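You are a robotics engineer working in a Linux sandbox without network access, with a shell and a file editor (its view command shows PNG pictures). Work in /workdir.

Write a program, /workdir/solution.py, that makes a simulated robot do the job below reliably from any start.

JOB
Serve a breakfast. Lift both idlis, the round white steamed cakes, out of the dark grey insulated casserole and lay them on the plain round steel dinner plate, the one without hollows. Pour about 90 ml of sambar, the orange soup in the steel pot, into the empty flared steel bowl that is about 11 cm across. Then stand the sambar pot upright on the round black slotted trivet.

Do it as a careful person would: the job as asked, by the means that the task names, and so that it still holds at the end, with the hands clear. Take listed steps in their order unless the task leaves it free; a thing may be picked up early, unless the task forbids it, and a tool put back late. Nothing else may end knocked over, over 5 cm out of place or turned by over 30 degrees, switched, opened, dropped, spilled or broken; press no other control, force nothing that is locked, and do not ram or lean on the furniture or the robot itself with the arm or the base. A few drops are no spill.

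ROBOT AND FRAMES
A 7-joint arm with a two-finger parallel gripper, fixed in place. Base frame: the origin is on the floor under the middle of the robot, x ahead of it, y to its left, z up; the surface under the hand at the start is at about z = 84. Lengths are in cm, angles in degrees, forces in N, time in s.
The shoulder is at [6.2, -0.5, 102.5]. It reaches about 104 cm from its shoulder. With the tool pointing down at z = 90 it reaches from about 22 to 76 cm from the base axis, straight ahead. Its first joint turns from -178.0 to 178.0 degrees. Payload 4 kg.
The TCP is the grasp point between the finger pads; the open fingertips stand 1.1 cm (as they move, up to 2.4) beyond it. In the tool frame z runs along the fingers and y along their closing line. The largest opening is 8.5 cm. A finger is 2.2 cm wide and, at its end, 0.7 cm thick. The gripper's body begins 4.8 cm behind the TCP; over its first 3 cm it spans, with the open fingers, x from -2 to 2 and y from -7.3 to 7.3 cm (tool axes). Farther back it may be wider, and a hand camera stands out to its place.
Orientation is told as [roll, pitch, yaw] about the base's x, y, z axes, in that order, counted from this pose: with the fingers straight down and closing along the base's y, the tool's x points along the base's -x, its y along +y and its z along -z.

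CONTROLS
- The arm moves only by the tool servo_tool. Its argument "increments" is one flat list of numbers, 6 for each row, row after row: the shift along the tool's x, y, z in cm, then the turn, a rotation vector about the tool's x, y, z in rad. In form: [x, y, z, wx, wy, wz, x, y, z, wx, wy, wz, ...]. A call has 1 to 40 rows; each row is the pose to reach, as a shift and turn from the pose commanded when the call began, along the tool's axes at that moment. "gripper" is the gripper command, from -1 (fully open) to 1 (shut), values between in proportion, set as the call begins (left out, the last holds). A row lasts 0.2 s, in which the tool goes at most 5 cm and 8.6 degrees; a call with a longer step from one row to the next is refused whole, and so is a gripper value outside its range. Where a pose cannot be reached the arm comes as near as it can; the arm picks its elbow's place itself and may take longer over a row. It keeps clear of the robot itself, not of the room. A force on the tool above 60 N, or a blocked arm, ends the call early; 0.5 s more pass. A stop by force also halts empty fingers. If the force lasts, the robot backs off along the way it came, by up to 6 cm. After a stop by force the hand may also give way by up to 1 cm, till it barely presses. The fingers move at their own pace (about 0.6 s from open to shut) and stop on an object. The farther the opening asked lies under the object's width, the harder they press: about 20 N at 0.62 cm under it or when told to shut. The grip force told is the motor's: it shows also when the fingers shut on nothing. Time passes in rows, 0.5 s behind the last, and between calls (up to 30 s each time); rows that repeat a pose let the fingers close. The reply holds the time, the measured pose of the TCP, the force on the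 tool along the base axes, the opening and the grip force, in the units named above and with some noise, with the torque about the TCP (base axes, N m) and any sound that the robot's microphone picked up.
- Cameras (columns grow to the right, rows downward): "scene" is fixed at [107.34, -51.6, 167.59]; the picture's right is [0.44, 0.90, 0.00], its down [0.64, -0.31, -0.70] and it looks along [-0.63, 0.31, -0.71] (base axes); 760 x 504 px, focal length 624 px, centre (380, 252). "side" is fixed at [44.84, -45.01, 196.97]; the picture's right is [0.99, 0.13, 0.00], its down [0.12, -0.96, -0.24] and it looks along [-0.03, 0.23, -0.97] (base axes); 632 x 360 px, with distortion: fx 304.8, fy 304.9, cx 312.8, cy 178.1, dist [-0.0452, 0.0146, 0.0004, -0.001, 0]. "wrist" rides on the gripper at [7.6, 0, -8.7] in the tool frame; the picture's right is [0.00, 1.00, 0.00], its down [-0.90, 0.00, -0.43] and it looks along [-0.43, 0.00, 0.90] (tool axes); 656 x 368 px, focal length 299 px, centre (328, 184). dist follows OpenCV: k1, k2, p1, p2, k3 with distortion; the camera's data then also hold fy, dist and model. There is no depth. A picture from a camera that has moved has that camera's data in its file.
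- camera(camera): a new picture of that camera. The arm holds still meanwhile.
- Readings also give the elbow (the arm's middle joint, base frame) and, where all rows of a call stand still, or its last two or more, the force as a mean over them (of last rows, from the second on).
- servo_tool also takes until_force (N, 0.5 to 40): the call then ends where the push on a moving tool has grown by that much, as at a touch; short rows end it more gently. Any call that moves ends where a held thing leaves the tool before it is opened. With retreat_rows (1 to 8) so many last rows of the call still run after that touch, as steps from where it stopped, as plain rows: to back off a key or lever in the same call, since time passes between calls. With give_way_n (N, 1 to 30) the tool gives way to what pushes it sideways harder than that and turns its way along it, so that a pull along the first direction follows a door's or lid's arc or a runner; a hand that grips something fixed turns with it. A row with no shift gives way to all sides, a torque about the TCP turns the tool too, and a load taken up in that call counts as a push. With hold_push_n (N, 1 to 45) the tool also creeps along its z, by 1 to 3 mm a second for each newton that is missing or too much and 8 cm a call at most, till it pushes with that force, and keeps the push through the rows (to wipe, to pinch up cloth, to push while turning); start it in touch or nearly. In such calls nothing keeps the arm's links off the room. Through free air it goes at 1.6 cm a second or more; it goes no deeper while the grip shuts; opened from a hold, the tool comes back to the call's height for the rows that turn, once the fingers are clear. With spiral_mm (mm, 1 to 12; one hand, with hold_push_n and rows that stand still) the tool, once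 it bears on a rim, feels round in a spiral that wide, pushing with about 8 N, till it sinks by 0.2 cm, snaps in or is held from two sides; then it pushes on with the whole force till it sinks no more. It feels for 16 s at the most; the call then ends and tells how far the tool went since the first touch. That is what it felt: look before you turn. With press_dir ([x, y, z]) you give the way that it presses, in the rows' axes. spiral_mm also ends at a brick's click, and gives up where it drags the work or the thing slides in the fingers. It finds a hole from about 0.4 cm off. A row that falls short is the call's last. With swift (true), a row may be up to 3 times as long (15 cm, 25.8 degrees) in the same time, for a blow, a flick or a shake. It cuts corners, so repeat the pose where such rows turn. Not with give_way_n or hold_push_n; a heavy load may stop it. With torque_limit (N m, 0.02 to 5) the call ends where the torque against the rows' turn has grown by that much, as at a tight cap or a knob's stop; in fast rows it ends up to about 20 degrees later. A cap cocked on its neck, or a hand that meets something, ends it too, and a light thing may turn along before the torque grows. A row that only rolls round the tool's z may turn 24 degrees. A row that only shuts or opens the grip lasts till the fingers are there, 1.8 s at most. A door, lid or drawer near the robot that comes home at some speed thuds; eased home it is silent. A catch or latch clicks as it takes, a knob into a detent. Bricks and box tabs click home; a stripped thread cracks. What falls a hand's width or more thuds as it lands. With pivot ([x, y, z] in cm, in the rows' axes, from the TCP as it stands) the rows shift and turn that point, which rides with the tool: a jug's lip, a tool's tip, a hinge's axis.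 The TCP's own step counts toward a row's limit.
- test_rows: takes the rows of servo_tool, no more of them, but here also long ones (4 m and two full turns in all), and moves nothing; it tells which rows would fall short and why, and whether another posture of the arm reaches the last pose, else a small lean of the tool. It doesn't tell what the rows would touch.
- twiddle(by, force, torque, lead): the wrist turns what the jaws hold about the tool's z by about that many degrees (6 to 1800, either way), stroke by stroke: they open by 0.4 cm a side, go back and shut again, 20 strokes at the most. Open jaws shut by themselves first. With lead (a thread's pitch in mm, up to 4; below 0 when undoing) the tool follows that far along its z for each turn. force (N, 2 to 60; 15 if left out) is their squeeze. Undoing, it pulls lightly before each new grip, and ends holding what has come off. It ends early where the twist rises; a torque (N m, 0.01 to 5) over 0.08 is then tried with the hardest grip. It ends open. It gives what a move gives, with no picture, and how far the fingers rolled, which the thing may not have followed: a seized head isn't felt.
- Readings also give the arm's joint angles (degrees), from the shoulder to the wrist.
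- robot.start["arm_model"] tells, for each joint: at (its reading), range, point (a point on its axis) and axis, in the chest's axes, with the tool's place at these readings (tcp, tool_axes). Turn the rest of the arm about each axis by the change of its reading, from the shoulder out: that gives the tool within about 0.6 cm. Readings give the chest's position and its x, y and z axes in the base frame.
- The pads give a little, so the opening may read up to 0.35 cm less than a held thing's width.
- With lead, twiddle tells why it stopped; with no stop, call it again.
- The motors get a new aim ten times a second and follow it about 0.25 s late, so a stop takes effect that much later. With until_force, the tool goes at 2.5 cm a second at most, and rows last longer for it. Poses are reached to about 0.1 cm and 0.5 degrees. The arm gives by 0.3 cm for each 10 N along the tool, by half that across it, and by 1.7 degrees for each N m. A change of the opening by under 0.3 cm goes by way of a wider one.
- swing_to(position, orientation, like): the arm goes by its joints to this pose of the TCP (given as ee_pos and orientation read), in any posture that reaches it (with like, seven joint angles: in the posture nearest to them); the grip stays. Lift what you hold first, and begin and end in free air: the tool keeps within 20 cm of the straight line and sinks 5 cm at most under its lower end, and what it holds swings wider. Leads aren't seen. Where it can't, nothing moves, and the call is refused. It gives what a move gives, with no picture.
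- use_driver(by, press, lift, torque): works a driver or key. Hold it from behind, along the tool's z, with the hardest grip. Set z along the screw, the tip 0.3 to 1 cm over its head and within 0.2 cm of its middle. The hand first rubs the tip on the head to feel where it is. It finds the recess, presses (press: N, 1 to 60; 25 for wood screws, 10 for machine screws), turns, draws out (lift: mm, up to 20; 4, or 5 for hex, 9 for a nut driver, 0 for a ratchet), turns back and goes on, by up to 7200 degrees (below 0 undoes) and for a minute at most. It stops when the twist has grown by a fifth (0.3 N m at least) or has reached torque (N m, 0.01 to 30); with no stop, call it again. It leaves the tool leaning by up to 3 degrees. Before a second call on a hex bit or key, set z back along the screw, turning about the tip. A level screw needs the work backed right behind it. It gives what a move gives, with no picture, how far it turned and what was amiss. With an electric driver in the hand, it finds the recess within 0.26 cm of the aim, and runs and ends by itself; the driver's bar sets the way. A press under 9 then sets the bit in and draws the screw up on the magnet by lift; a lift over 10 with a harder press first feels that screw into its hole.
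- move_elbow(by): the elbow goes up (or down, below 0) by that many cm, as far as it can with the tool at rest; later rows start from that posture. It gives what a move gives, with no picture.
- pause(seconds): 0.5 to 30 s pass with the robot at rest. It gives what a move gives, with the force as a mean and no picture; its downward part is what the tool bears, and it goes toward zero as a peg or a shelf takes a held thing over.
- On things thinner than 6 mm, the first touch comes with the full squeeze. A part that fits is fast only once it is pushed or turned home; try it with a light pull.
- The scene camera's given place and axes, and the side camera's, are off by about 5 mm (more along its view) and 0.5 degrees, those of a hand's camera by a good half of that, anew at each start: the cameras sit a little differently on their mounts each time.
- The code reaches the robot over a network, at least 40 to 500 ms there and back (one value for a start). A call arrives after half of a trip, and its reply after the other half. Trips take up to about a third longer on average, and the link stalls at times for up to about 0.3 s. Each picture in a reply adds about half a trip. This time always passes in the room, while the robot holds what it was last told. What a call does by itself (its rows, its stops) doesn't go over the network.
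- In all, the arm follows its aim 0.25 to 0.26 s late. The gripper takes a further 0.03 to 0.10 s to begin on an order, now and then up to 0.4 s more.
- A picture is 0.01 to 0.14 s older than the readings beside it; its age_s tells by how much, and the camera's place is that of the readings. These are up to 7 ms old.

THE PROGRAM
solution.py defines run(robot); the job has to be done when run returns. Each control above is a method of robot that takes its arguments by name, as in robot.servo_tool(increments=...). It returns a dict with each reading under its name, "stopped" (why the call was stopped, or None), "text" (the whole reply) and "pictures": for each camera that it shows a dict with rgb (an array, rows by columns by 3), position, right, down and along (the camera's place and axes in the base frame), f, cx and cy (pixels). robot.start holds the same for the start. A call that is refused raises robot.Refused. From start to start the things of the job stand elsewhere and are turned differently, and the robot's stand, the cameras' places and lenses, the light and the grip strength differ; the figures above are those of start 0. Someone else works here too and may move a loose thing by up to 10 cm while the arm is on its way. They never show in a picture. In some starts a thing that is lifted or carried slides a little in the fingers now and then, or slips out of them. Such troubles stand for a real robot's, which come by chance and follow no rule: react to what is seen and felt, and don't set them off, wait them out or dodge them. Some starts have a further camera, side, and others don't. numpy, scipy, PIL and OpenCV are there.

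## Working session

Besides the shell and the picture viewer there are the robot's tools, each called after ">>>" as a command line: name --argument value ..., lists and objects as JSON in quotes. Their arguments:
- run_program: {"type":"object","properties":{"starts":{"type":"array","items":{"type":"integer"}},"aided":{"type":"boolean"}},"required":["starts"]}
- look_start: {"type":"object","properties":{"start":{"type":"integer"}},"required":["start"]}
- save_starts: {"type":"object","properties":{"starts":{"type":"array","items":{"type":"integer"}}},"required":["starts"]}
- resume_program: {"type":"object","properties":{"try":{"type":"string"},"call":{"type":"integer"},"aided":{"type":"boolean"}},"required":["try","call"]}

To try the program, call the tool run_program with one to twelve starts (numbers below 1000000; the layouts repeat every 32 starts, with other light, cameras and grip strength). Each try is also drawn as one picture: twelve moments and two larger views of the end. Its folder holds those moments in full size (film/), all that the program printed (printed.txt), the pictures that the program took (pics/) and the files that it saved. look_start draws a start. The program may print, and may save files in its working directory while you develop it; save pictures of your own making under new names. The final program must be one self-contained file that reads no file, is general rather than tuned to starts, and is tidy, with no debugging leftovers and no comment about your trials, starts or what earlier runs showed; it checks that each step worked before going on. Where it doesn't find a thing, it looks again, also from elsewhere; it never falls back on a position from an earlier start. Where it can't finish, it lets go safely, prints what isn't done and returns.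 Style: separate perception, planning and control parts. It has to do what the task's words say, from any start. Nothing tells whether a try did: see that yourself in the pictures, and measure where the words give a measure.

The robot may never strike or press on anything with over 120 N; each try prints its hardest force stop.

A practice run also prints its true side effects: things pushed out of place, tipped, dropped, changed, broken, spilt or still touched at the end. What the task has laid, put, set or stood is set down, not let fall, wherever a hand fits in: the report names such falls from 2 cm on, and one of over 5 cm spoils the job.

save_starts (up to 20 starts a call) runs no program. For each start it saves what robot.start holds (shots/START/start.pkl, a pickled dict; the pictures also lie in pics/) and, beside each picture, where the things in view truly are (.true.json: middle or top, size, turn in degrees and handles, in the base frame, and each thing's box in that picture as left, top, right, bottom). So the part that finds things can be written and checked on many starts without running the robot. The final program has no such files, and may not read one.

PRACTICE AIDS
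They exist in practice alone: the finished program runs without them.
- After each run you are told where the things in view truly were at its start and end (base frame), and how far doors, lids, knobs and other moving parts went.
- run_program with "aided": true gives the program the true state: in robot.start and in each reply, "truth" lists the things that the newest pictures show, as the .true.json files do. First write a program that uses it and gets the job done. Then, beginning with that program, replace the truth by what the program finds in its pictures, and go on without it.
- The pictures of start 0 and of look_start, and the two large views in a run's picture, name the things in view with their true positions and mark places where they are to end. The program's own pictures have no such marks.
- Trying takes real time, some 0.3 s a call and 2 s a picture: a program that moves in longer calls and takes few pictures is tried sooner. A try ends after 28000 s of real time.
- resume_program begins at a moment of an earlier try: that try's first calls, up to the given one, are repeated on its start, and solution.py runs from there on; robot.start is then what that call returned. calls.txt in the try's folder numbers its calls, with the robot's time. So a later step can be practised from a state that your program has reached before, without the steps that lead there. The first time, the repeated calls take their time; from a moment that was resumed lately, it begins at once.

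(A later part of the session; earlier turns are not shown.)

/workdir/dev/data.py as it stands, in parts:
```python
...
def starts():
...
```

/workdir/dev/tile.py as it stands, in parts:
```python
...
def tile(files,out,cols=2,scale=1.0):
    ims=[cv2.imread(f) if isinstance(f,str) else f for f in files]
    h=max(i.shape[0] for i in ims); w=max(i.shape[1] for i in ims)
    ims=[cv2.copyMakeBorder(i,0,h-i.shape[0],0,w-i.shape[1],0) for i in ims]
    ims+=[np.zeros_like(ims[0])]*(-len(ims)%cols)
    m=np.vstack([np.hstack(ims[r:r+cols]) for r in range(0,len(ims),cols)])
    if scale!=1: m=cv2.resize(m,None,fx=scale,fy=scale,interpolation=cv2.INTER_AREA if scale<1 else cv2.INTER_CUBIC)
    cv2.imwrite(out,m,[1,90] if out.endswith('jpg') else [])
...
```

```bash
cd /workdir; ls dev runs; cat dev/base.py dev/kin.py dev/vis.py dev/data.py dev/a6.py dev/tile.py
```

```text
dev:
R.pkl
__pycache__
a1.py
a2.py
a3.py
a4.py
a5.py
a6.py
a7.py
base.py
build.sh
data.py
det.py
kin.py
m_scene0.jpg
m_scene1.jpg
m_scene2.jpg
m_scene3.jpg
m_side0.jpg
m_side1.jpg
m_side2.jpg
m_wrist0.jpg
m_wrist1.jpg
m_wrist2.jpg
mont.py
sol.py
sum.py
t.jpg
t2.jpg
tile.py
vis.py

runs:
003_start0
004_start0
005_start22
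006_start22
007_start22
008_start22
009_start22
010_start0
010_start1
010_start2
010_start22
010_start3
010_start5
011_start22
011_start54
012_start22
013_start4
014_start1
import numpy as np, cv2, pickle, os, time
from scipy.spatial.transform import Rotation as Rot
R0=np.diag([-1.,1.,-1.])
def R_of(o): return Rot.from_euler('xyz',o,degrees=True).as_matrix()@R0
def rot(axis,deg):
    a=np.asarray(axis,float); return Rot.from_rotvec(a/np.linalg.norm(a)*np.radians(deg)).as_matrix()
def down(yaw): return rot([0,0,1],yaw)@R0
class Arm:
    def __init__(s,robot):
        s.r=robot; s.take(robot.start); s.n=0; s.log=[]
    def take(s,rep):
        s.rep=rep; s.p=np.array(rep['ee_pos'],float); s.R=R_of(rep['orientation']); return rep
    def rows(s,poses):
        out=[]
        for p,R in poses:
            out+=list(s.R.T@(np.asarray(p)-s.p))+list(Rot.from_matrix(s.R.T@R).as_rotvec())
        return [float(v) for v in out]
    def line(s,p,R=None,step=3.,turn=6.,p0=None,Ra=None):
        R=s.R if R is None else R; p=np.asarray(p,float)
        p0=s.p if p0 is None else p0; Ra=s.R if Ra is None else Ra
        w=Rot.from_matrix(Ra.T@R).as_rotvec()
        n=int(max(1,np.ceil(np.linalg.norm(p-p0)/step),np.ceil(np.degrees(np.linalg.norm(w))/turn)))
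        return [(p0+(p-p0)*t,Ra@Rot.from_rotvec(w*t).as_matrix()) for t in np.arange(1,n+1)/n]
    def follow(s,poses,**k):
        for i in range(0,len(poses),40):
            rep=s.take(s.r.servo_tool(increments=s.rows(poses[i:i+40]),**k))
            if rep['stopped']: print('STOP',rep['stopped']); break
        return rep
    def move(s,p,R=None,step=3.,turn=6.,**k): return s.follow(s.line(p,R,step,turn),**k)
    def grip(s,g,n=4): return s.take(s.r.servo_tool(increments=[0.]*6*n,gripper=g))
    def pause(s,t): return s.take(s.r.pause(seconds=t))
    def cam(s,c='wrist',tag=''):
        rep=s.r.camera(camera=c); s.log.append((tag,c,rep,s.rep)); return rep['pictures'][c]
    def show(s,tag=''):
        r=s.rep; print(tag,r['time_s'],r['ee_pos'],r['orientation'],'F',r['ft_force'],'T',r['wrist_torque'],'w',r['gripper_width'],r['finger_force'],r['stopped'],r.get('mean force',''))
    def save(s): pickle.dump(s.log,open('log.pkl','wb'))
def things(rep,name): return [t for t in (rep['truth'] if isinstance(rep['truth'],list) else rep['truth']['things']) if name in t['name']]
def look_R(eye,target,yaw):
    """tool pose so that wrist camera at eye looks at target"""
    a=np.asarray(target,float)-eye; a/=np.linalg.norm(a)
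    r=rot([0,0,1],yaw)@np.array([0,1.,0]); r-=a*(r@a); r/=np.linalg.norm(r); d=np.cross(a,r)
    C=np.array([[0,1,0],[-.9026,0,-.4307],[-.4307,0,.9026]]).T
    R=np.array([r,d,a]).T@C.T
    R=Rot.from_matrix(R).as_matrix()
    return np.asarray(eye)-R@np.array([7.6,0,-8.7]),R
from kin import Kin
def ori(R): return [float(v) for v in Rot.from_matrix(R@R0.T).as_euler('xyz',degrees=True)]
def azim(p): return np.degrees(np.arctan2(p[1],p[0]-6))
def swing(a,p,R,q7=0):
    k=Kin(a.r.start); q,e=k.ik(np.array(p,float),R,[azim(p),20,0,80,0,80,q7],200)
    a.take(a.r.swing_to(position=[float(v) for v in p],orientation=ori(R),like=[float(v) for v in q])); print('swing',q.round(0),e,a.rep['joint angles'])
def pot_t(a):
    t=things(a.rep,'sambar')
    return '      pot',*([t[0]['centre'],t[0]['yaw'],t[0]['tilt'],{k:v for k,v in t[0].items() if k not in('name','centre','size','yaw','tilt','foot_top_z')}] if t else [])
def idl(a): return [(t['centre'],round(float(np.linalg.norm(np.subtract(t['corners'][0],t['corners'][2]))),1),round(float(np.linalg.norm(np.subtract(t['corners'][1],t['corners'][3]))),1),t['top_z'],*[(k,v) for k,v in t.items() if k not in ('name','centre','corners','top_z')]) for t in things(a.rep,'idli') if t['name']=='idli']
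def G(w): return 1-2*w/8.5
import numpy as np
from scipy.spatial.transform import Rotation as Rot
def axrot(a,t):
    x,y,z=a; K=np.array([[0,-z,y],[z,0,-x],[-y,x,0]]); return np.eye(3)+np.sin(t)*K+(1-np.cos(t))*K@K
class Kin:
    def __init__(s,start):
        m=start['arm_model']; C=np.array(start['chest axes']).T; o=np.array(start['chest position'])
        s.at=np.array(m['at']); s.lim=np.array(m['range']); s.pt=np.array(m['point'])@C.T+o
        s.ax=np.array(m['axis'])@C.T; s.ax/=np.linalg.norm(s.ax,axis=1)[:,None]
        s.tcp=C@m['tcp']+o; s.R=Rot.from_matrix(C@np.array(m['tool_axes']).T).as_matrix()
    def fk(s,q):
        R=np.eye(3); t=np.zeros(3); P=[];A=[]
        for i in range(7):
            P.append(R@s.pt[i]+t); A.append(R@s.ax[i])
            Ri=axrot(s.ax[i],np.radians(q[i]-s.at[i])); t=t+R@(s.pt[i]-Ri@s.pt[i]); R=R@Ri
        return R@s.tcp+t,R@s.R,np.array(P),np.array(A)
    def ik(s,p,R,q,it=60,margin=3):
        q=np.array(q,float)
        for _ in range(it):
            x,Rx,P,A=s.fk(q); e=np.r_[p-x,30*Rot.from_matrix(R@Rx.T).as_rotvec()]
            if np.linalg.norm(e)<0.02: break
            J=np.vstack([np.cross(A,x-P).T,30*A.T])
            dq=np.degrees(J.T@np.linalg.solve(J@J.T+1.0*np.eye(6),e))
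            dq*=min(1,15/np.abs(dq).max()); q=np.clip(q+dq,s.lim[:,0]+margin,s.lim[:,1]-margin)
        return q,np.linalg.norm(e)
import numpy as np, cv2
from scipy.ndimage import map_coordinates
from scipy.optimize import least_squares
def project(c,P):
    d=np.asarray(P,float)-c['position']; z=d@c['along']; x=d@c['right']/z; y=d@c['down']/z
    if 'dist' in c:
        k1,k2,p1,p2,k3=c['dist']; r2=x*x+y*y; g=1+r2*(k1+r2*(k2+r2*k3))
        x,y=x*g+2*p1*x*y+p2*(r2+2*x*x),y*g+p1*(r2+2*y*y)+2*p2*x*y
    return np.stack([c['cx']-.5+c['f']*x,c['cy']-.5+c.get('fy',c['f'])*y],-1)
def ring(x,y,z,r,n=180):
    t=np.arange(n)*2*np.pi/n; return np.stack([x+r*np.cos(t),y+r*np.sin(t),z+0*t],-1)
def edges(c,x,y,z,r,w=3.,n=180):
    uv=project(c,ring(x,y,z,r,n)); tg=np.roll(uv,-1,0)-np.roll(uv,1,0); nr=np.stack([tg[:,1],-tg[:,0]],-1); nr/=np.linalg.norm(nr,axis=1)[:,None]
    s=np.arange(-w-.5,w+.51,.25); q=uv[:,None]+s[None,:,None]*nr[:,None]
    im=cv2.GaussianBlur(c['rgb'].astype(np.float32),(0,0),.6)
    v=np.stack([map_coordinates(im[...,k],[q[...,1],q[...,0]],order=1,cval=np.nan) for k in range(3)],-1)
    g=np.linalg.norm(v[:,4:]-v[:,:-4],axis=-1); ok=np.isfinite(g).all(1); g=np.nan_to_num(g); j=g.argmax(1)
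    ok&=(j>0)&(j<g.shape[1]-1)&(g.max(1)>6)
    return uv+s[2:-2][j][:,None]*nr,nr,ok
def fit(cs,p0,free=(0,1,2,3),ws=(4,2.5,1.5)):
    p=np.array(p0,float); free=list(free)
    for w in ws:
        E=[edges(c,*p,w) for c in cs]
        def res(v):
            q=p.copy(); q[free]=v
            return np.concatenate([((project(c,ring(*q))-e)*n).sum(1)[ok] for c,(e,n,ok) in zip(cs,E)])
        r=least_squares(res,p[free],loss='cauchy',f_scale=.5); p[free]=r.x
    return p.round(2),round(float(np.median(np.abs(r.fun))),2),len(r.fun)
def draw(c,circs,s=2):
    im=cv2.resize(c['rgb'][:,:,::-1],None,fx=s,fy=s,interpolation=cv2.INTER_CUBIC)
    for p in circs:
        for u in project(c,ring(*p,90)): cv2.circle(im,tuple(np.round((u+.5)*s-.5).astype(int).tolist()),1,(0,255,0),-1)
    return im
import pickle,json,glob,numpy as np
def starts():
    out=[]
    for i in range(32):
        s=pickle.load(open(f'/workdir/shots/{i}/start.pkl','rb')); T={'idli':[]}
        for f in glob.glob(f'/workdir/shots/{i}/pics/*.true.json'):
            for t in json.load(open(f))['things']:
                p=t.get('centre',t.get('top'))[:2]
                k={'sambar pot':'pot','flared coffee bowl':'bowl','steel plate':'plate','trivet':'trivet','idli':'idli'}.get(t['name'])
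                if k=='idli':
                    if p not in T[k]: T[k].append(p)
                elif k: T[k]=p
        c=np.array([min(T['idli'],key=lambda p:p[1])[0],min(p[1] for p in T['idli'])+4.4]); T['casserole']=c
        T['mould']=c+[3.9,27]; T['mould2']=c+[25.4,18]; T['water']=c+[-3.7,89.1]
        out.append((s,T))
    return out
import sys; sys.path.insert(0,'/workdir/dev')
from sol import *; from data import starts; import time
t=time.time()
for i,(s,T) in enumerate(starts()):
    T['wide bowl']=T['water']
    for cams in (('scene',),('scene','side'),('scene','side','wrist')):
        th=survey([Picture(s['pictures'][c]) for c in cams])
        bad=[(k,th[k].round() if k in th else None) for k in SHAPES if (k not in th and k!='wide bowl') or (k in th and gap(th[k],T[k])>2.5)]
        if bad: print(i,len(cams),bad)
print(time.time()-t)
import sys,cv2,numpy as np
def tile(files,out,cols=2,scale=1.0):
    ims=[cv2.imread(f) if isinstance(f,str) else f for f in files]
    h=max(i.shape[0] for i in ims); w=max(i.shape[1] for i in ims)
    ims=[cv2.copyMakeBorder(i,0,h-i.shape[0],0,w-i.shape[1],0) for i in ims]
    ims+=[np.zeros_like(ims[0])]*(-len(ims)%cols)
    m=np.vstack([np.hstack(ims[r:r+cols]) for r in range(0,len(ims),cols)])
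    if scale!=1: m=cv2.resize(m,None,fx=scale,fy=scale,interpolation=cv2.INTER_AREA if scale<1 else cv2.INTER_CUBIC)
    cv2.imwrite(out,m,[1,90] if out.endswith('jpg') else [])
if __name__=='__main__':
    tile(sys.argv[3:],'/workdir/dev/t.jpg',int(sys.argv[1]),float(sys.argv[2]))
```

View /workdir/start0/pics/000_scene.png

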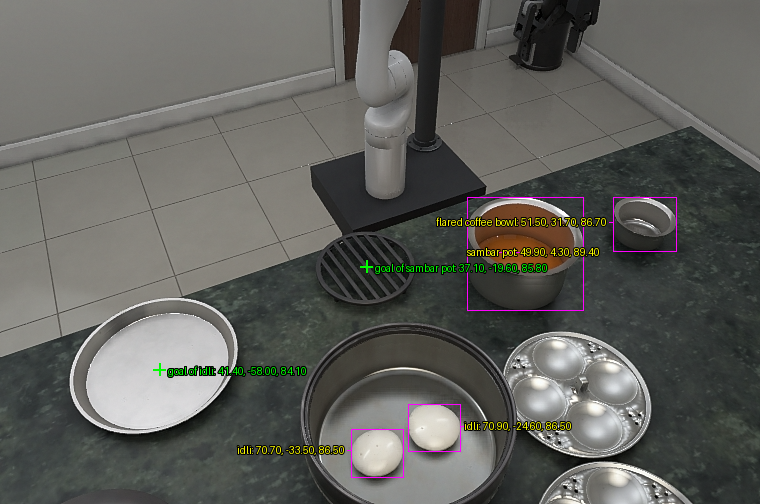

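```bash
cd /workdir; ls runs/014_start1 runs/008_start22 runs/007_start22; ls runs/014_start1/pics | head -40; cat runs/014_start1/printed.txt | cut -c1-260; python3 - <<'E'
import pickle
for r in ['004_start0','005_start22','007_start22','008_start22','009_start22','011_start22','011_start54','014_start1']:
    L=pickle.load(open(f'runs/{r}/log.pkl','rb'))
    print(r,[(i,t,c) for i,(t,c,_,_) in enumerate(L)])
E
```

```text
runs/007_start22:
calls.txt
film
film.png
log.pkl
pics
printed.txt
solution.py

runs/008_start22:
calls.txt
film
film.png
log.pkl
pics
printed.txt
solution.py

runs/014_start1:
calls.txt
film
film.png
log.pkl
pics
printed.txt
solution.py
000_scene.json
000_scene.png
000_side.json
000_side.png
000_wrist.json
000_wrist.png
010_wrist.json
010_wrist.png
014_wrist.json
014_wrist.png
018_wrist.json
018_wrist.png
023_wrist.json
023_wrist.png
024_scene.json
024_scene.png
026_scene.json
026_scene.png
033_scene.json
033_scene.png
040_scene.json
040_scene.png
047_scene.json
047_scene.png
053_scene.json
053_scene.png
058_wrist.json
058_wrist.png
059_scene.json
059_scene.png
063_wrist.json
063_wrist.png
067_wrist.json
067_wrist.png
076_wrist.json
076_wrist.png
swing [-7. -0. -3. 88. -0. 93. 17.] 0.001985375564506724 [2.3, -0.2, 6.5, 87.6, 0.0, 92.8, 16.6]
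empty [0.0, -0.02, 0.05]
shut 25.5 [39.01, -0.95, 90.52] [-9.8, 0.1, -167.6] F [-0.4, 0.8, 0.8] T [-0.54, -0.14, 0.03] w 0.95 18.3 None [0.28, 0.24, 0.08]
('      pot', [37.6, 7.0, 89.5], 87.0, 0, {})
full [-0.02, 0.0, -9.26] ('      pot', [37.6, 6.9, 92.6], 87.0, 1, {})
42 [0.03, -0.02, -9.14] ('      pot', [51.8, 37.7, 96.1], 122.0, 42, {})
45 [13.  7. -7.] [-0.33, -0.37, 0.02] ('      pot', [51.6, 37.8, 96.0], 121.0, 45, {})
47 [ 5. 15.  4.] [-0.33, -0.36, -0.02] ('      pot', [51.6, 37.8, 96.1], 120.0, 46, {})
49 [3. 7. 9.] [-0.25, -0.33, -0.02] ('      pot', [51.3, 38.0, 96.5], 120.0, 49, {})
51 [28. 38. 33.] [-0.27, -0.31, -0.01] ('      pot', [51.4, 38.0, 96.8], 119.0, 51, {})
53 [61. 94. 83.] [-0.26, -0.25, -0.01] ('      pot', [51.2, 38.1, 97.1], 118.0, 53, {})
after [0.06, -0.02, -8.45] ('      pot', [50.9, 38.4, 96.5], 127.0, 0, {})
STOP stopped in row 9: the force on the tool changed by as much as was asked; the commanded pose now lies on the row's line, as far along as the tool got
down 188.6 [34.59, -26.11, 92.34] [-10.2, 0.3, 149.6] F [0.8, 0.1, -6.6] T [-0.49, 0.35, 0.01] w 0.95 17.7 stopped in row 9: the force on the tool changed by as much as was asked; the commanded pose now lies on the row's line, as far along as the tool got 
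('      pot', [39.0, -19.3, 91.3], 45.0, 1, {})
004_start0 [(0, 'pot top', 'wrist'), (1, 'pot obl', 'wrist'), (2, 'bowl top', 'wrist'), (3, 'bowl obl', 'wrist'), (4, 'cas', 'wrist')]
005_start22 [(0, '', 'scene'), (1, '', 'wrist'), (2, '', 'wrist'), (3, '', 'scene'), (4, '', 'scene'), (5, '', 'wrist'), (6, '', 'wrist'), (7, '', 'scene'), (8, '', 'scene'), (9, '', 'wrist'), (10, '', 'wrist'), (11, '', 'scene')]
007_start22 [(0, '', 'wrist'), (1, '', 'wrist'), (2, '', 'wrist'), (3, '', 'wrist'), (4, '', 'wrist'), (5, '', 'wrist'), (6, '', 'wrist'), (7, '', 'wrist'), (8, '', 'wrist'), (9, '', 'wrist')]
008_start22 [(0, '', 'wrist'), (1, '', 'wrist'), (2, '', 'wrist'), (3, '', 'wrist'), (4, '', 'wrist'), (5, '', 'wrist'), (6, '', 'wrist'), (7, '', 'wrist'), (8, '', 'wrist'), (9, '', 'wrist'), (10, '', 'wrist'), (11, '', 'wrist'), (12, '', 'wrist')]
009_start22 [(0, 'shut', 'wrist'), (1, 'up', 'wrist'), (2, 'over', 'wrist'), (3, '42', 'wrist'), (4, '', 'scene'), (5, '', 'scene'), (6, 'end', 'wrist'), (7, '', 'scene'), (8, 'after', 'wrist'), (9, 'trivet', 'wrist'), (10, 'bowl', 'wrist')]
011_start22 [(0, 'shut', 'wrist'), (1, 'end', 'wrist'), (2, 'rel', 'wrist'), (3, 'shut', 'wrist'), (4, 'end', 'wrist'), (5, 'rel', 'wrist'), (6, 'shut', 'wrist'), (7, 'end', 'wrist'), (8, 'rel', 'wrist'), (9, 'shut', 'wrist'), (10, 'end', 'wrist'), (11, 'rel', 'wrist')]
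011_start54 [(0, 'shut', 'wrist'), (1, 'end', 'wrist'), (2, 'rel', 'wrist'), (3, 'shut', 'wrist'), (4, 'end', 'wrist'), (5, 'rel', 'wrist'), (6, 'shut', 'wrist'), (7, 'end', 'wrist'), (8, 'rel', 'wrist'), (9, 'shut', 'wrist'), (10, 'end', 'wrist'), (11, 'rel', 'wrist')]
014_start1 [(0, 'shut', 'wrist'), (1, 'up', 'wrist'), (2, 'over', 'wrist'), (3, '42', 'wrist'), (4, '', 'scene'), (5, '', 'scene'), (6, '', 'scene'), (7, '', 'scene'), (8, '', 'scene'), (9, '', 'scene'), (10, 'end', 'wrist'), (11, '', 'scene'), (12, 'after', 'wrist'), (13, 'trivet', 'wrist'), (14, 'bowl', 'wrist')]
```

```bash
cd /workdir; python3 - <<'E'
import pickle,sys,cv2,numpy as np
sys.path.insert(0,'dev')
from tile import tile
ims=[]
for r,idx in [('004_start0',[4]),('007_start22',range(10)),('008_start22',[0,1,2,3,12])]:
    L=pickle.load(open(f'runs/{r}/log.pkl','rb'))
    for i in idx:
        t,c,rep,m=L[i]; im=rep['pictures'][c]['rgb'][:,:,::-1].copy()
        cv2.putText(im,f"{r[:3]}.{i} {m['ee_pos']} w{m['gripper_width']}",(5,20),0,.6,(0,255,0),2); ims.append(im)
tile(ims,'dev/t.jpg',4,0.7)
E
cat runs/014_start1/solution.py
```

```text
import sys,os
sys.path.insert(0,'/workdir/dev')
from base import *
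Z=np.array([0,0,1.])
def run(robot):
    a=Arm(robot)
    pot=np.array(things(robot.start,'sambar')[0]['centre']); bowl=np.array(things(robot.start,'flared')[0]['centre'])
    a.move([a.p[0],a.p[1],120])
    swing(a,[pot[0],pot[1]-9,115],down(180+azim(pot)))
    print('empty',a.pause(8)['mean force'])
    az=azim(pot); d=rot(Z,az)@[0,1,0]; ax=np.cross(Z,d)
    R=rot(ax,-11)@down(180+az)
    g=np.array([pot[0],pot[1],94.6])-8.9*d+4.1*R[:,2]
    a.move(g-R[:,2]*8,R,gripper=0.0); a.move(g,step=1,until_force=8)
    a.grip(1,6); a.show('shut'); print(pot_t(a)); a.cam('wrist','shut')
    Rp=np.array([d,np.cross(Z,d),Z]).T; c=np.array([pot[0],pot[1],94.9])
    tR=Rp.T@a.R; tp=Rp.T@(a.p-c)
    a.move(a.p+[0,0,3],step=.5); w0=a.pause(15)['mean force']; print('full',w0,pot_t(a)); a.cam('wrist','up')
    az=azim(bowl); d=rot(Z,az)@[0,1,0]; ax=np.cross(Z,d)
    def pose(th,lip):
        Rq=rot(ax,th)@np.array([d,np.cross(Z,d),Z]).T
        return lip-9.7*Rq[:,0]+Rq@tp,Rq@tR
    def lip(th):
        return np.array([bowl[0],bowl[1],np.interp(th,[0,20,30,40,46],[102,98.5,96.3,94,92.7])])-2*d
    a.move(a.p+[0,0,4.5],step=1); a.move(*pose(0,lip(0)),step=1.5,turn=3); a.cam('wrist','over')
    a.follow([pose(t,lip(t)) for t in np.arange(1.5,42.1,1.5)]); print(42,a.pause(8)['mean force'],pot_t(a)); a.cam('wrist','42'); a.cam('scene')
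    th=42
    for t in (45,47,49,51,53,55,57,59):
        a.follow([pose(x,lip(x)) for x in np.linspace(th,t,5)[1:]]); th=t
        a.cam('scene')
        m=[a.pause(4)['mean force'][2] for _ in range(3)]
        print(t,np.round(100*(np.array(m)-w0[2])),a.rep['wrist_torque'],pot_t(a))
        if np.mean(m[1:])-w0[2]>.85: break
    a.cam('wrist','end'); a.cam('scene')
    a.follow([pose(t,lip(t)) for t in np.linspace(th,0,35)[1:]])
    print('after',a.pause(15)['mean force'],pot_t(a)); a.cam('wrist','after')
    tv=np.array([t for t in things(robot.start,'trivet') if 'top' in t][0]['top'])
    az=azim(tv); d=rot(Z,az)@[0,1,0]; ax=np.cross(Z,d)
    a.move(*pose(0,tv+9.7*d+[0,0,16.2]),step=1.5,turn=3); a.cam('wrist','trivet')
    a.move(*pose(0,tv+9.7*d+[0,0,12]),step=1); a.move(*pose(0,tv+9.7*d+[0,0,10.3]),step=.2,until_force=6); a.show('down'); print(pot_t(a))
    a.grip(0,5); a.move(a.p-a.R[:,2]*9); a.move(a.p+[0,0,5],gripper=-1)
    p,R=look_R(bowl+[0,0,20],bowl,180+azim(bowl)); a.move([p[0],p[1],108],R); a.move(p,R); a.cam('wrist','bowl')
    a.save()
```

View /workdir/dev/t.jpg

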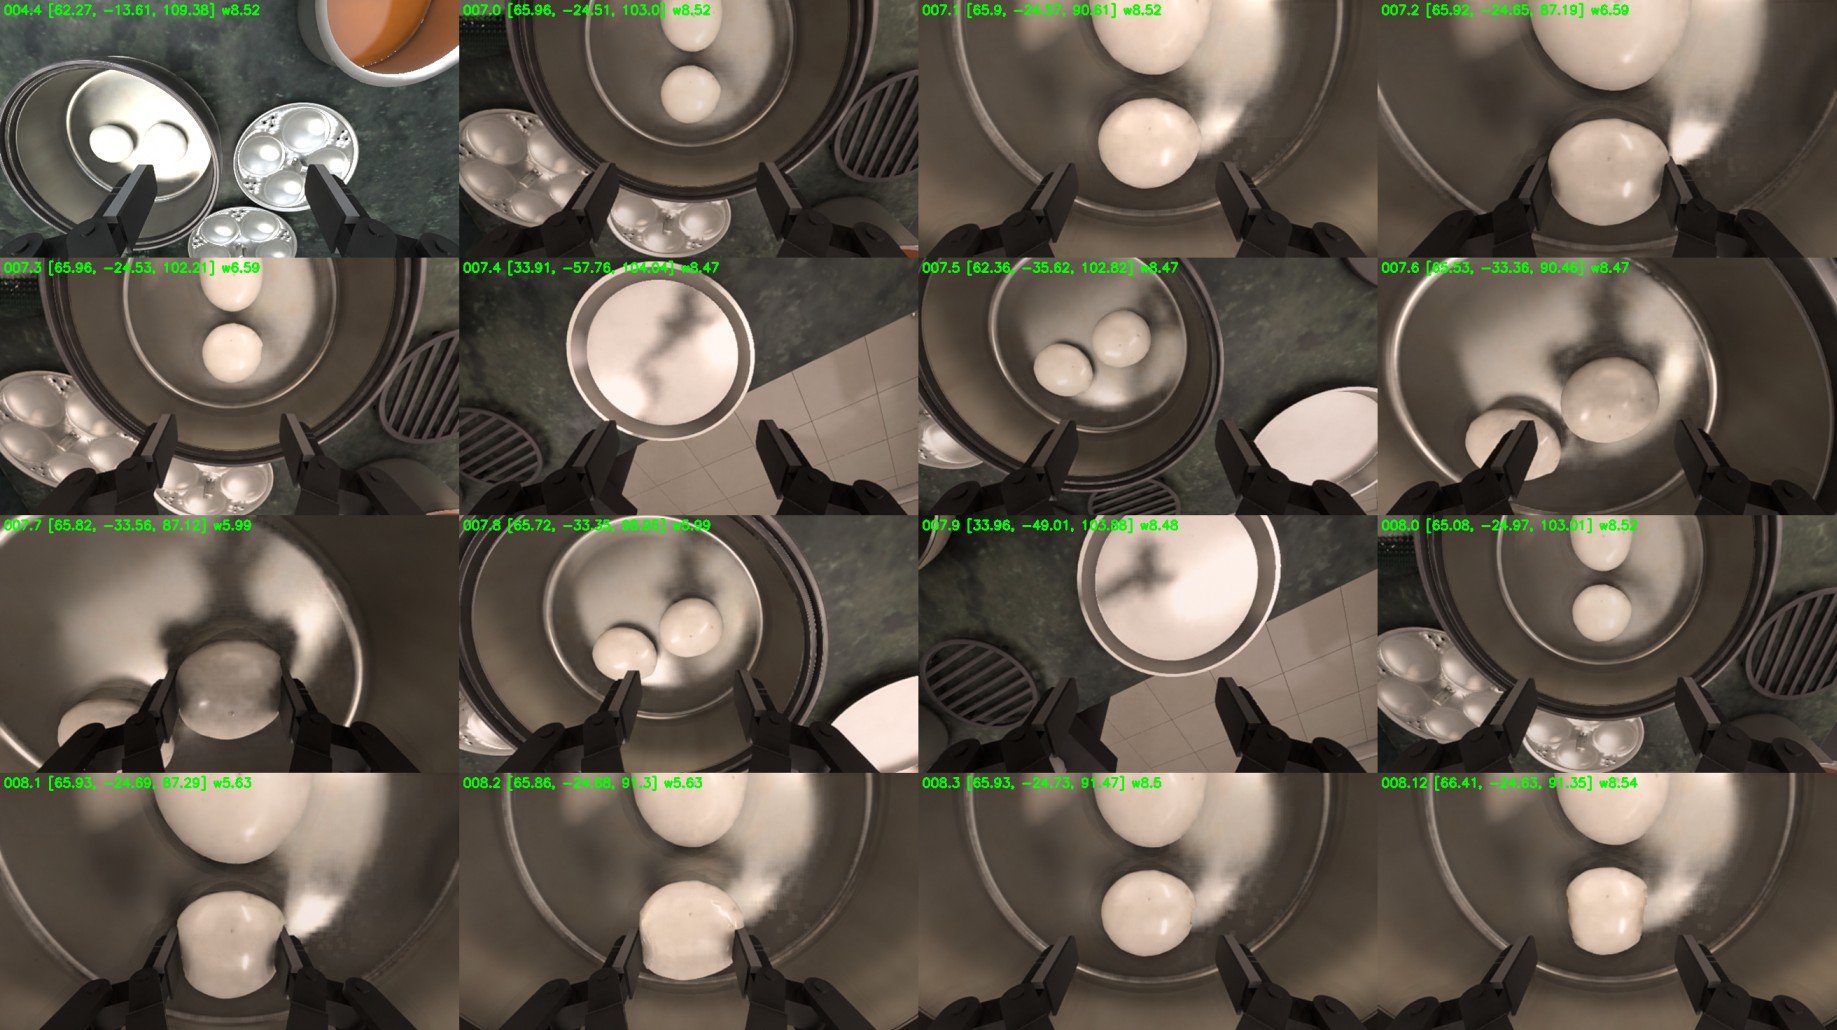

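```bash
cd /workdir; python3 - <<'E'
import pickle,sys,cv2,numpy as np
sys.path.insert(0,'dev')
from tile import tile
ims=[]
for r,idx in [('014_start1',[0,1,2,3,10,12,13,14]),('009_start22',[0,1,2,3,6,8,9,10]),('011_start54',[0,1,3,4])]:
    L=pickle.load(open(f'runs/{r}/log.pkl','rb'))
    for i in idx:
        t,c,rep,m=L[i]; im=rep['pictures'][c]['rgb'][:,:,::-1].copy()
        cv2.putText(im,f"{r[:3]}.{i} {t} w{m['gripper_width']}",(5,20),0,.6,(0,255,0),2); ims.append(im)
tile(ims,'dev/t.jpg',4,0.7)
L=pickle.load(open(f'runs/014_start1/log.pkl','rb'))
print(L[3][2]['truth']); print({k:v for k,v in L[3][2]['pictures']['wrist'].items() if k!='rgb'}); print(L[3][3]['text'])
E
```

```text
[{'name': 'idli', 'centre': [65.9, -24.6, 86.5], 'corners': [[69.4, -24.6, 86.4], [65.7, -20.9, 86.4], [62.0, -24.6, 86.2], [65.7, -28.3, 86.3]], 'top_z': 87.8}, {'name': 'steel plate', 'top': [37.3, -46.8, 84.1], 'size': [14.5, 14.5], 'yaw': 180.0}, {'name': 'idli', 'centre': [65.7, -33.5, 86.5], 'corners': [[69.0, -33.7, 86.4], [65.6, -30.0, 86.5], [62.3, -33.7, 86.2], [65.6, -37.4, 86.1]], 'top_z': 87.7}, {'name': 'sambar pot', 'centre': [51.8, 37.7, 96.1], 'size': [19.4, 19.4, 10.9], 'yaw': 122.0, 'tilt': 42, 'foot_top_z': [84.1, 108.0]}, {'name': 'flared coffee bowl', 'centre': [41.4, 45.3, 86.7], 'size': [11.2, 11.2, 5.5], 'yaw': 97.0, 'tilt': 0, 'foot_top_z': [84.0, 89.5]}, {'name': 'trivet', 'top': [38.6, -19.1, 85.8], 'size': [12.2, 12.2], 'yaw': 167.0}, {'name': 'water bowl', 'centre': [62.0, 60.0, 87.2], 'size': [16.2, 16.2, 6.5], 'yaw': -90.0, 'tilt': 0, 'foot_top_z': [84.0, 90.5]}, {'name': 'small idli plate', 'centre': [69.6, -2.1, 86.2], 'size': [22.1, 22.1, 4.4], 'yaw': -90.0, 'tilt': 0, 'foot_top_z': [84.0, 88.3]}]
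{'position': array([ 56.83,  43.14, 109.6 ]), 'right': array([ 0.6675, -0.5189,  0.534 ]), 'down': array([-0.736 , -0.5683,  0.3678]), 'along': array([ 0.1128, -0.6386, -0.7612]), 'f': 299.1, 'cx': 328.0, 'cy': 184.0, 'age_s': 0.101}
time_s: 67.3
ee_pos: [55.8, 34.21, 102.26]
orientation: [32.2, -0.3, -128.0]
ft_force: [-0.1, -0.6, -8.5]
mean force: [0.03, -0.02, -9.14]
wrist_torque: [-0.35, -0.37, -0.01]
gripper_width: 0.95
finger_force: 18.4
joint angles: [55.5, 39.8, 11.0, 62.1, 25.8, 77.3, -0.6]
elbow: [21.78, 22.18, 134.8]
chest position: [0.01, -0.01, 102.46]
chest axes: [[1.0, 0.0, -0.0002], [0.0, 1.0, -0.0001], [0.0002, 0.0001, 1.0]]
```

View /workdir/dev/t.jpg

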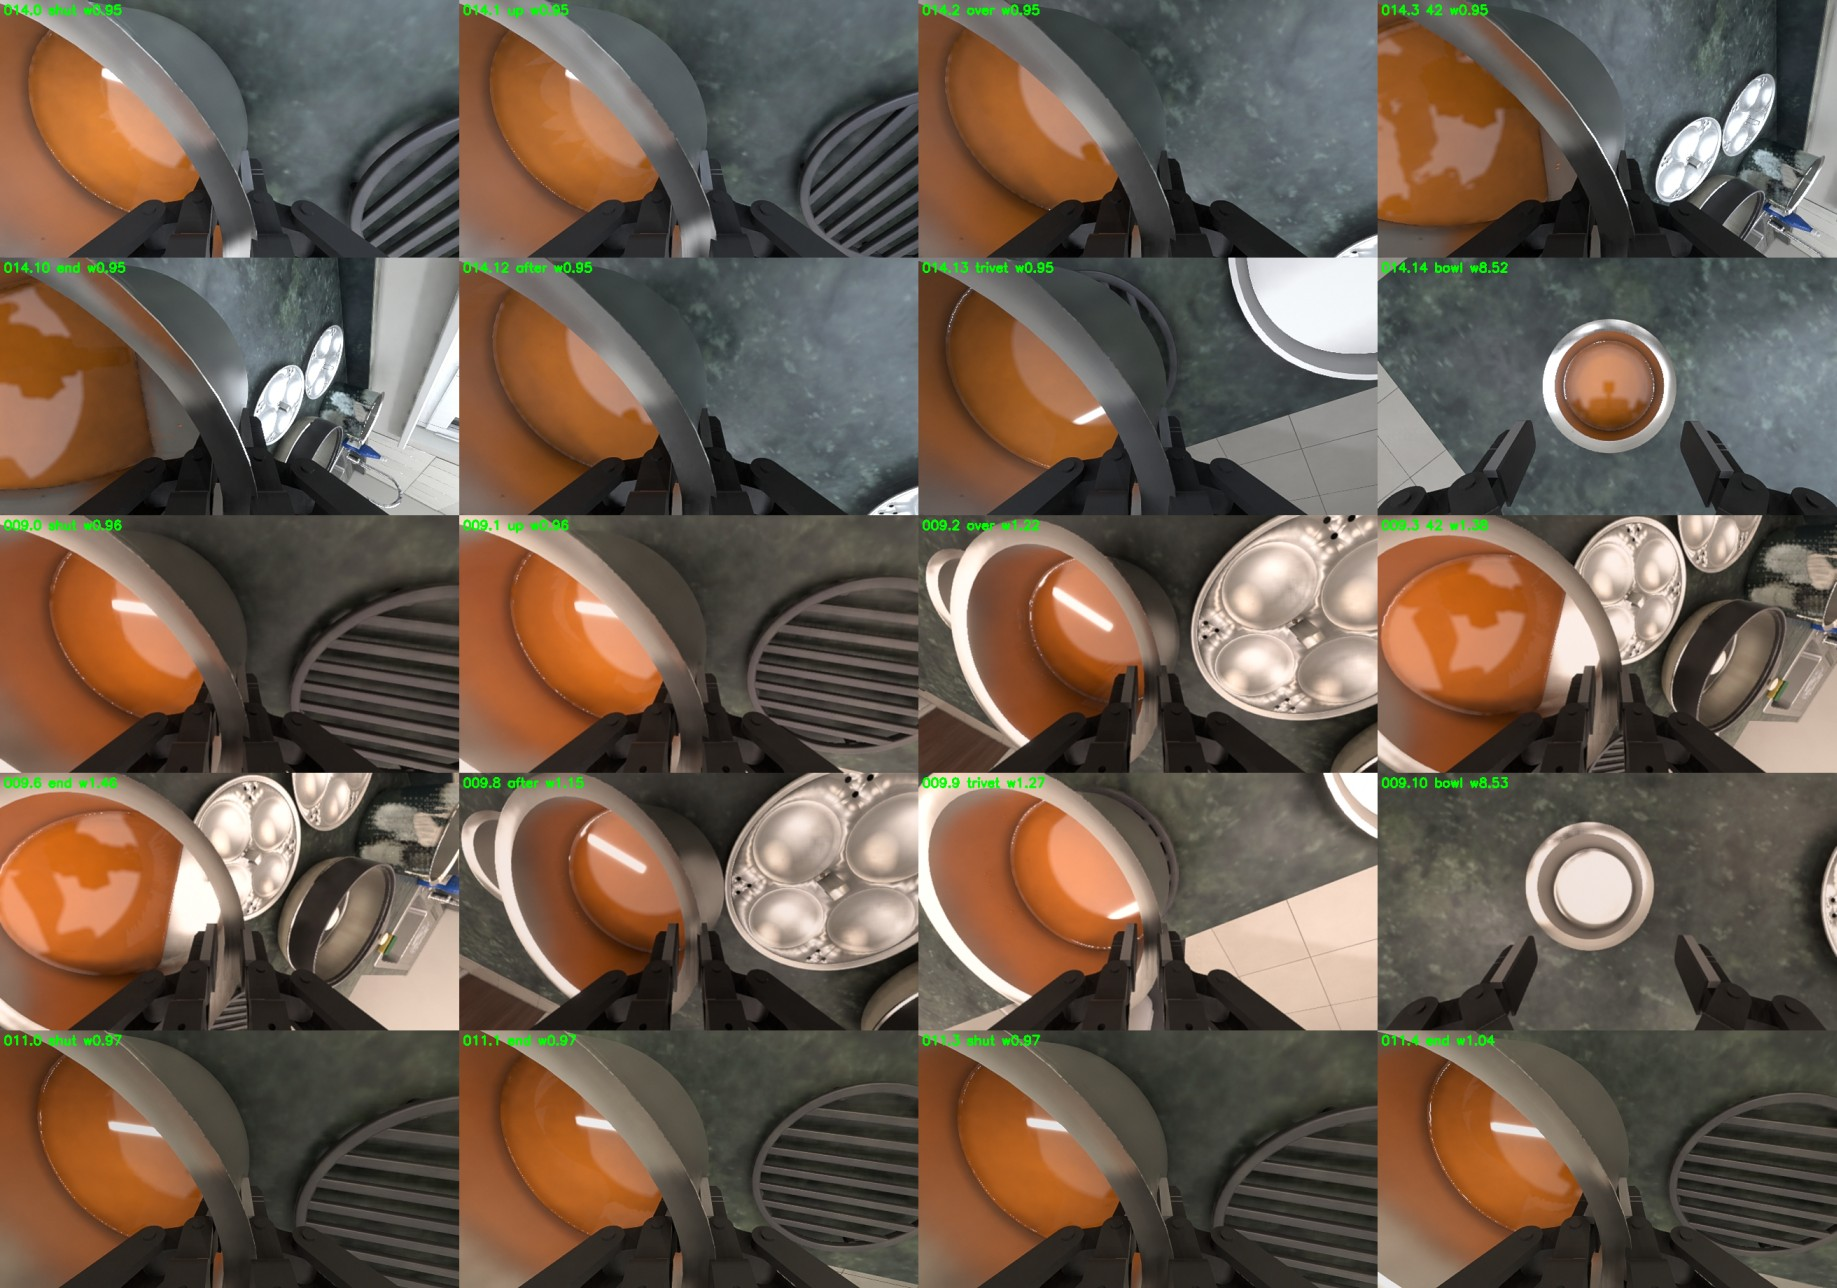

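```bash
cd /workdir; python3 dev/tile.py 3 0.8 runs/014_start1/pics/000_scene.png runs/014_start1/pics/024_scene.png runs/014_start1/pics/059_scene.png runs/014_start1/pics/000_side.png $(ls runs/009_start22/pics/*scene.png | sed -n '2p;4p'); python3 - <<'E'
import sys; sys.path.insert(0,'dev')
from data import *
for i,(s,T) in enumerate(starts()):
    p=s['pictures']
    print(i,list(p),np.round(p['scene']['position']),np.round(p['side']['position']) if 'side' in p else '',{k:np.round(T[k]).astype(int).tolist() for k in ('pot','bowl','trivet','plate','casserole')})
E
```

```text
0 ['scene', 'wrist', 'side'] [107. -52. 168.] [ 45. -45. 197.] {'pot': [50, 4], 'bowl': [52, 32], 'trivet': [37, -20], 'plate': [41, -58], 'casserole': [71, -29]}
1 ['scene', 'wrist', 'side'] [102.  24. 177.] [ 44.  16. 201.] {'pot': [37, 7], 'bowl': [41, 45], 'trivet': [39, -19], 'plate': [37, -47], 'casserole': [66, -29]}
2 ['scene', 'wrist', 'side'] [ 90. -39. 170.] [ 40. -14. 197.] {'pot': [38, 11], 'bowl': [55, 32], 'trivet': [26, -14], 'plate': [30, -44], 'casserole': [61, -24]}
3 ['scene', 'wrist', 'side'] [ 94. -17. 174.] [ 48.  23. 188.] {'pot': [44, 4], 'bowl': [40, 30], 'trivet': [38, -19], 'plate': [34, -43], 'casserole': [66, -29]}
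4 ['scene', 'wrist', 'side'] [ 95. -35. 176.] [ 57.  -1. 231.] {'pot': [47, 8], 'bowl': [58, 33], 'trivet': [40, -19], 'plate': [39, -46], 'casserole': [71, -29]}
5 ['scene', 'wrist', 'side'] [ 81. -45. 177.] [ 84.  12. 227.] {'pot': [28, 6], 'bowl': [24, 47], 'trivet': [31, -19], 'plate': [33, -44], 'casserole': [61, -29]}
6 ['scene', 'wrist', 'side'] [ 63. -84. 164.] [ 65.  33. 199.] {'pot': [36, 8], 'bowl': [42, 51], 'trivet': [36, -14], 'plate': [36, -52], 'casserole': [66, -24]}
7 ['scene', 'wrist', 'side'] [ 71. -76. 178.] [ 49.  15. 206.] {'pot': [43, 8], 'bowl': [34, 46], 'trivet': [32, -15], 'plate': [35, -60], 'casserole': [66, -29]}
8 ['scene', 'wrist', 'side'] [ 83.  24. 179.] [ 88. -21. 220.] {'pot': [44, 5], 'bowl': [43, 31], 'trivet': [36, -19], 'plate': [38, -44], 'casserole': [66, -29]}
9 ['scene', 'wrist', 'side'] [ 84. -63. 160.] [ 66.  10. 194.] {'pot': [29, 16], 'bowl': [36, 43], 'trivet': [29, -14], 'plate': [28, -45], 'casserole': [61, -24]}
10 ['scene', 'wrist', 'side'] [ 93.  -5. 173.] [ 43.  -5. 226.] {'pot': [37, 10], 'bowl': [60, 20], 'trivet': [36, -19], 'plate': [34, -48], 'casserole': [66, -29]}
11 ['scene', 'wrist', 'side'] [ 64. -77. 156.] [ 58. -16. 189.] {'pot': [32, 2], 'bowl': [45, 24], 'trivet': [36, -19], 'plate': [32, -45], 'casserole': [66, -29]}
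12 ['scene', 'wrist', 'side'] [109. -45. 160.] [ 60. -35. 194.] {'pot': [51, 5], 'bowl': [45, 47], 'trivet': [37, -18], 'plate': [43, -44], 'casserole': [71, -29]}
13 ['scene', 'wrist', 'side'] [ 23.  56. 173.] [ 62.  -5. 197.] {'pot': [46, 6], 'bowl': [33, 32], 'trivet': [34, -23], 'plate': [35, -53], 'casserole': [66, -29]}
14 ['scene', 'wrist', 'side'] [ 48. -94. 146.] [ 61.  -8. 193.] {'pot': [45, 3], 'bowl': [35, 25], 'trivet': [41, -24], 'plate': [38, -49], 'casserole': [71, -34]}
15 ['scene', 'wrist', 'side'] [  -5. -114.  181.] [ 63. -24. 202.] {'pot': [42, 0], 'bowl': [44, 43], 'trivet': [36, -24], 'plate': [36, -57], 'casserole': [66, -34]}
16 ['scene', 'wrist', 'side'] [ 81.  51. 163.] [ 51.  -2. 199.] {'pot': [37, 11], 'bowl': [42, 31], 'trivet': [36, -19], 'plate': [34, -55], 'casserole': [66, -29]}
17 ['scene', 'wrist', 'side'] [102.  33. 166.] [ 69. -33. 193.] {'pot': [48, 5], 'bowl': [54, 31], 'trivet': [41, -19], 'plate': [40, -52], 'casserole': [71, -29]}
18 ['scene', 'wrist', 'side'] [ 83. -41. 177.] [  3.  13. 227.] {'pot': [33, 11], 'bowl': [48, 38], 'trivet': [36, -19], 'plate': [38, -44], 'casserole': [66, -29]}
19 ['scene', 'wrist', 'side'] [ 71.  41. 172.] [ 50. -38. 185.] {'pot': [39, 21], 'bowl': [64, 27], 'trivet': [44, -5], 'plate': [43, -39], 'casserole': [71, -24]}
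20 ['scene', 'wrist', 'side'] [ 83. -16. 175.] [ 16. -11. 189.] {'pot': [32, 4], 'bowl': [23, 23], 'trivet': [28, -17], 'plate': [30, -43], 'casserole': [61, -29]}
21 ['scene', 'wrist', 'side'] [ 90. -32. 180.] [ -4.   2. 193.] {'pot': [40, 4], 'bowl': [48, 35], 'trivet': [31, -29], 'plate': [29, -54], 'casserole': [61, -29]}
22 ['scene', 'wrist', 'side'] [  31. -123.  175.] [ 46. -29. 196.] {'pot': [38, 2], 'bowl': [54, 26], 'trivet': [36, -19], 'plate': [34, -53], 'casserole': [66, -29]}
23 ['scene', 'wrist', 'side'] [ 94. -30. 171.] [ 69.   8. 223.] {'pot': [46, 11], 'bowl': [64, 31], 'trivet': [41, -14], 'plate': [39, -37], 'casserole': [71, -24]}
24 ['scene', 'wrist', 'side'] [101. -37. 163.] [ 46.  -5. 232.] {'pot': [35, 12], 'bowl': [32, 42], 'trivet': [36, -12], 'plate': [35, -38], 'casserole': [66, -24]}
25 ['scene', 'wrist', 'side'] [100. -17. 178.] [ 64.  16. 228.] {'pot': [40, 1], 'bowl': [40, 24], 'trivet': [36, -30], 'plate': [33, -62], 'casserole': [66, -34]}
26 ['scene', 'wrist', 'side'] [101.   6. 176.] [ 47. -36. 232.] {'pot': [45, 19], 'bowl': [42, 38], 'trivet': [31, -24], 'plate': [38, -49], 'casserole': [66, -34]}
27 ['scene', 'wrist', 'side'] [ 61.  49. 184.] [ 49. -21. 199.] {'pot': [36, 3], 'bowl': [26, 42], 'trivet': [36, -22], 'plate': [31, -47], 'casserole': [61, -29]}
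28 ['scene', 'wrist', 'side'] [ 34. -93. 149.] [ 47.  29. 229.] {'pot': [40, 8], 'bowl': [56, 36], 'trivet': [40, -17], 'plate': [36, -49], 'casserole': [66, -29]}
29 ['scene', 'wrist', 'side'] [ 93.  21. 174.] [ 70. -35. 193.] {'pot': [34, 11], 'bowl': [56, 26], 'trivet': [37, -12], 'plate': [38, -60], 'casserole': [66, -24]}
30 ['scene', 'wrist', 'side'] [ 73. -69. 162.] [ 65.  -7. 195.] {'pot': [41, 6], 'bowl': [54, 40], 'trivet': [32, -21], 'plate': [38, -44], 'casserole': [66, -29]}
31 ['scene', 'wrist', 'side'] [ 96.   4. 183.] [ 35. -40. 198.] {'pot': [41, 4], 'bowl': [53, 27], 'trivet': [38, -20], 'plate': [39, -57], 'casserole': [71, -29]}
```

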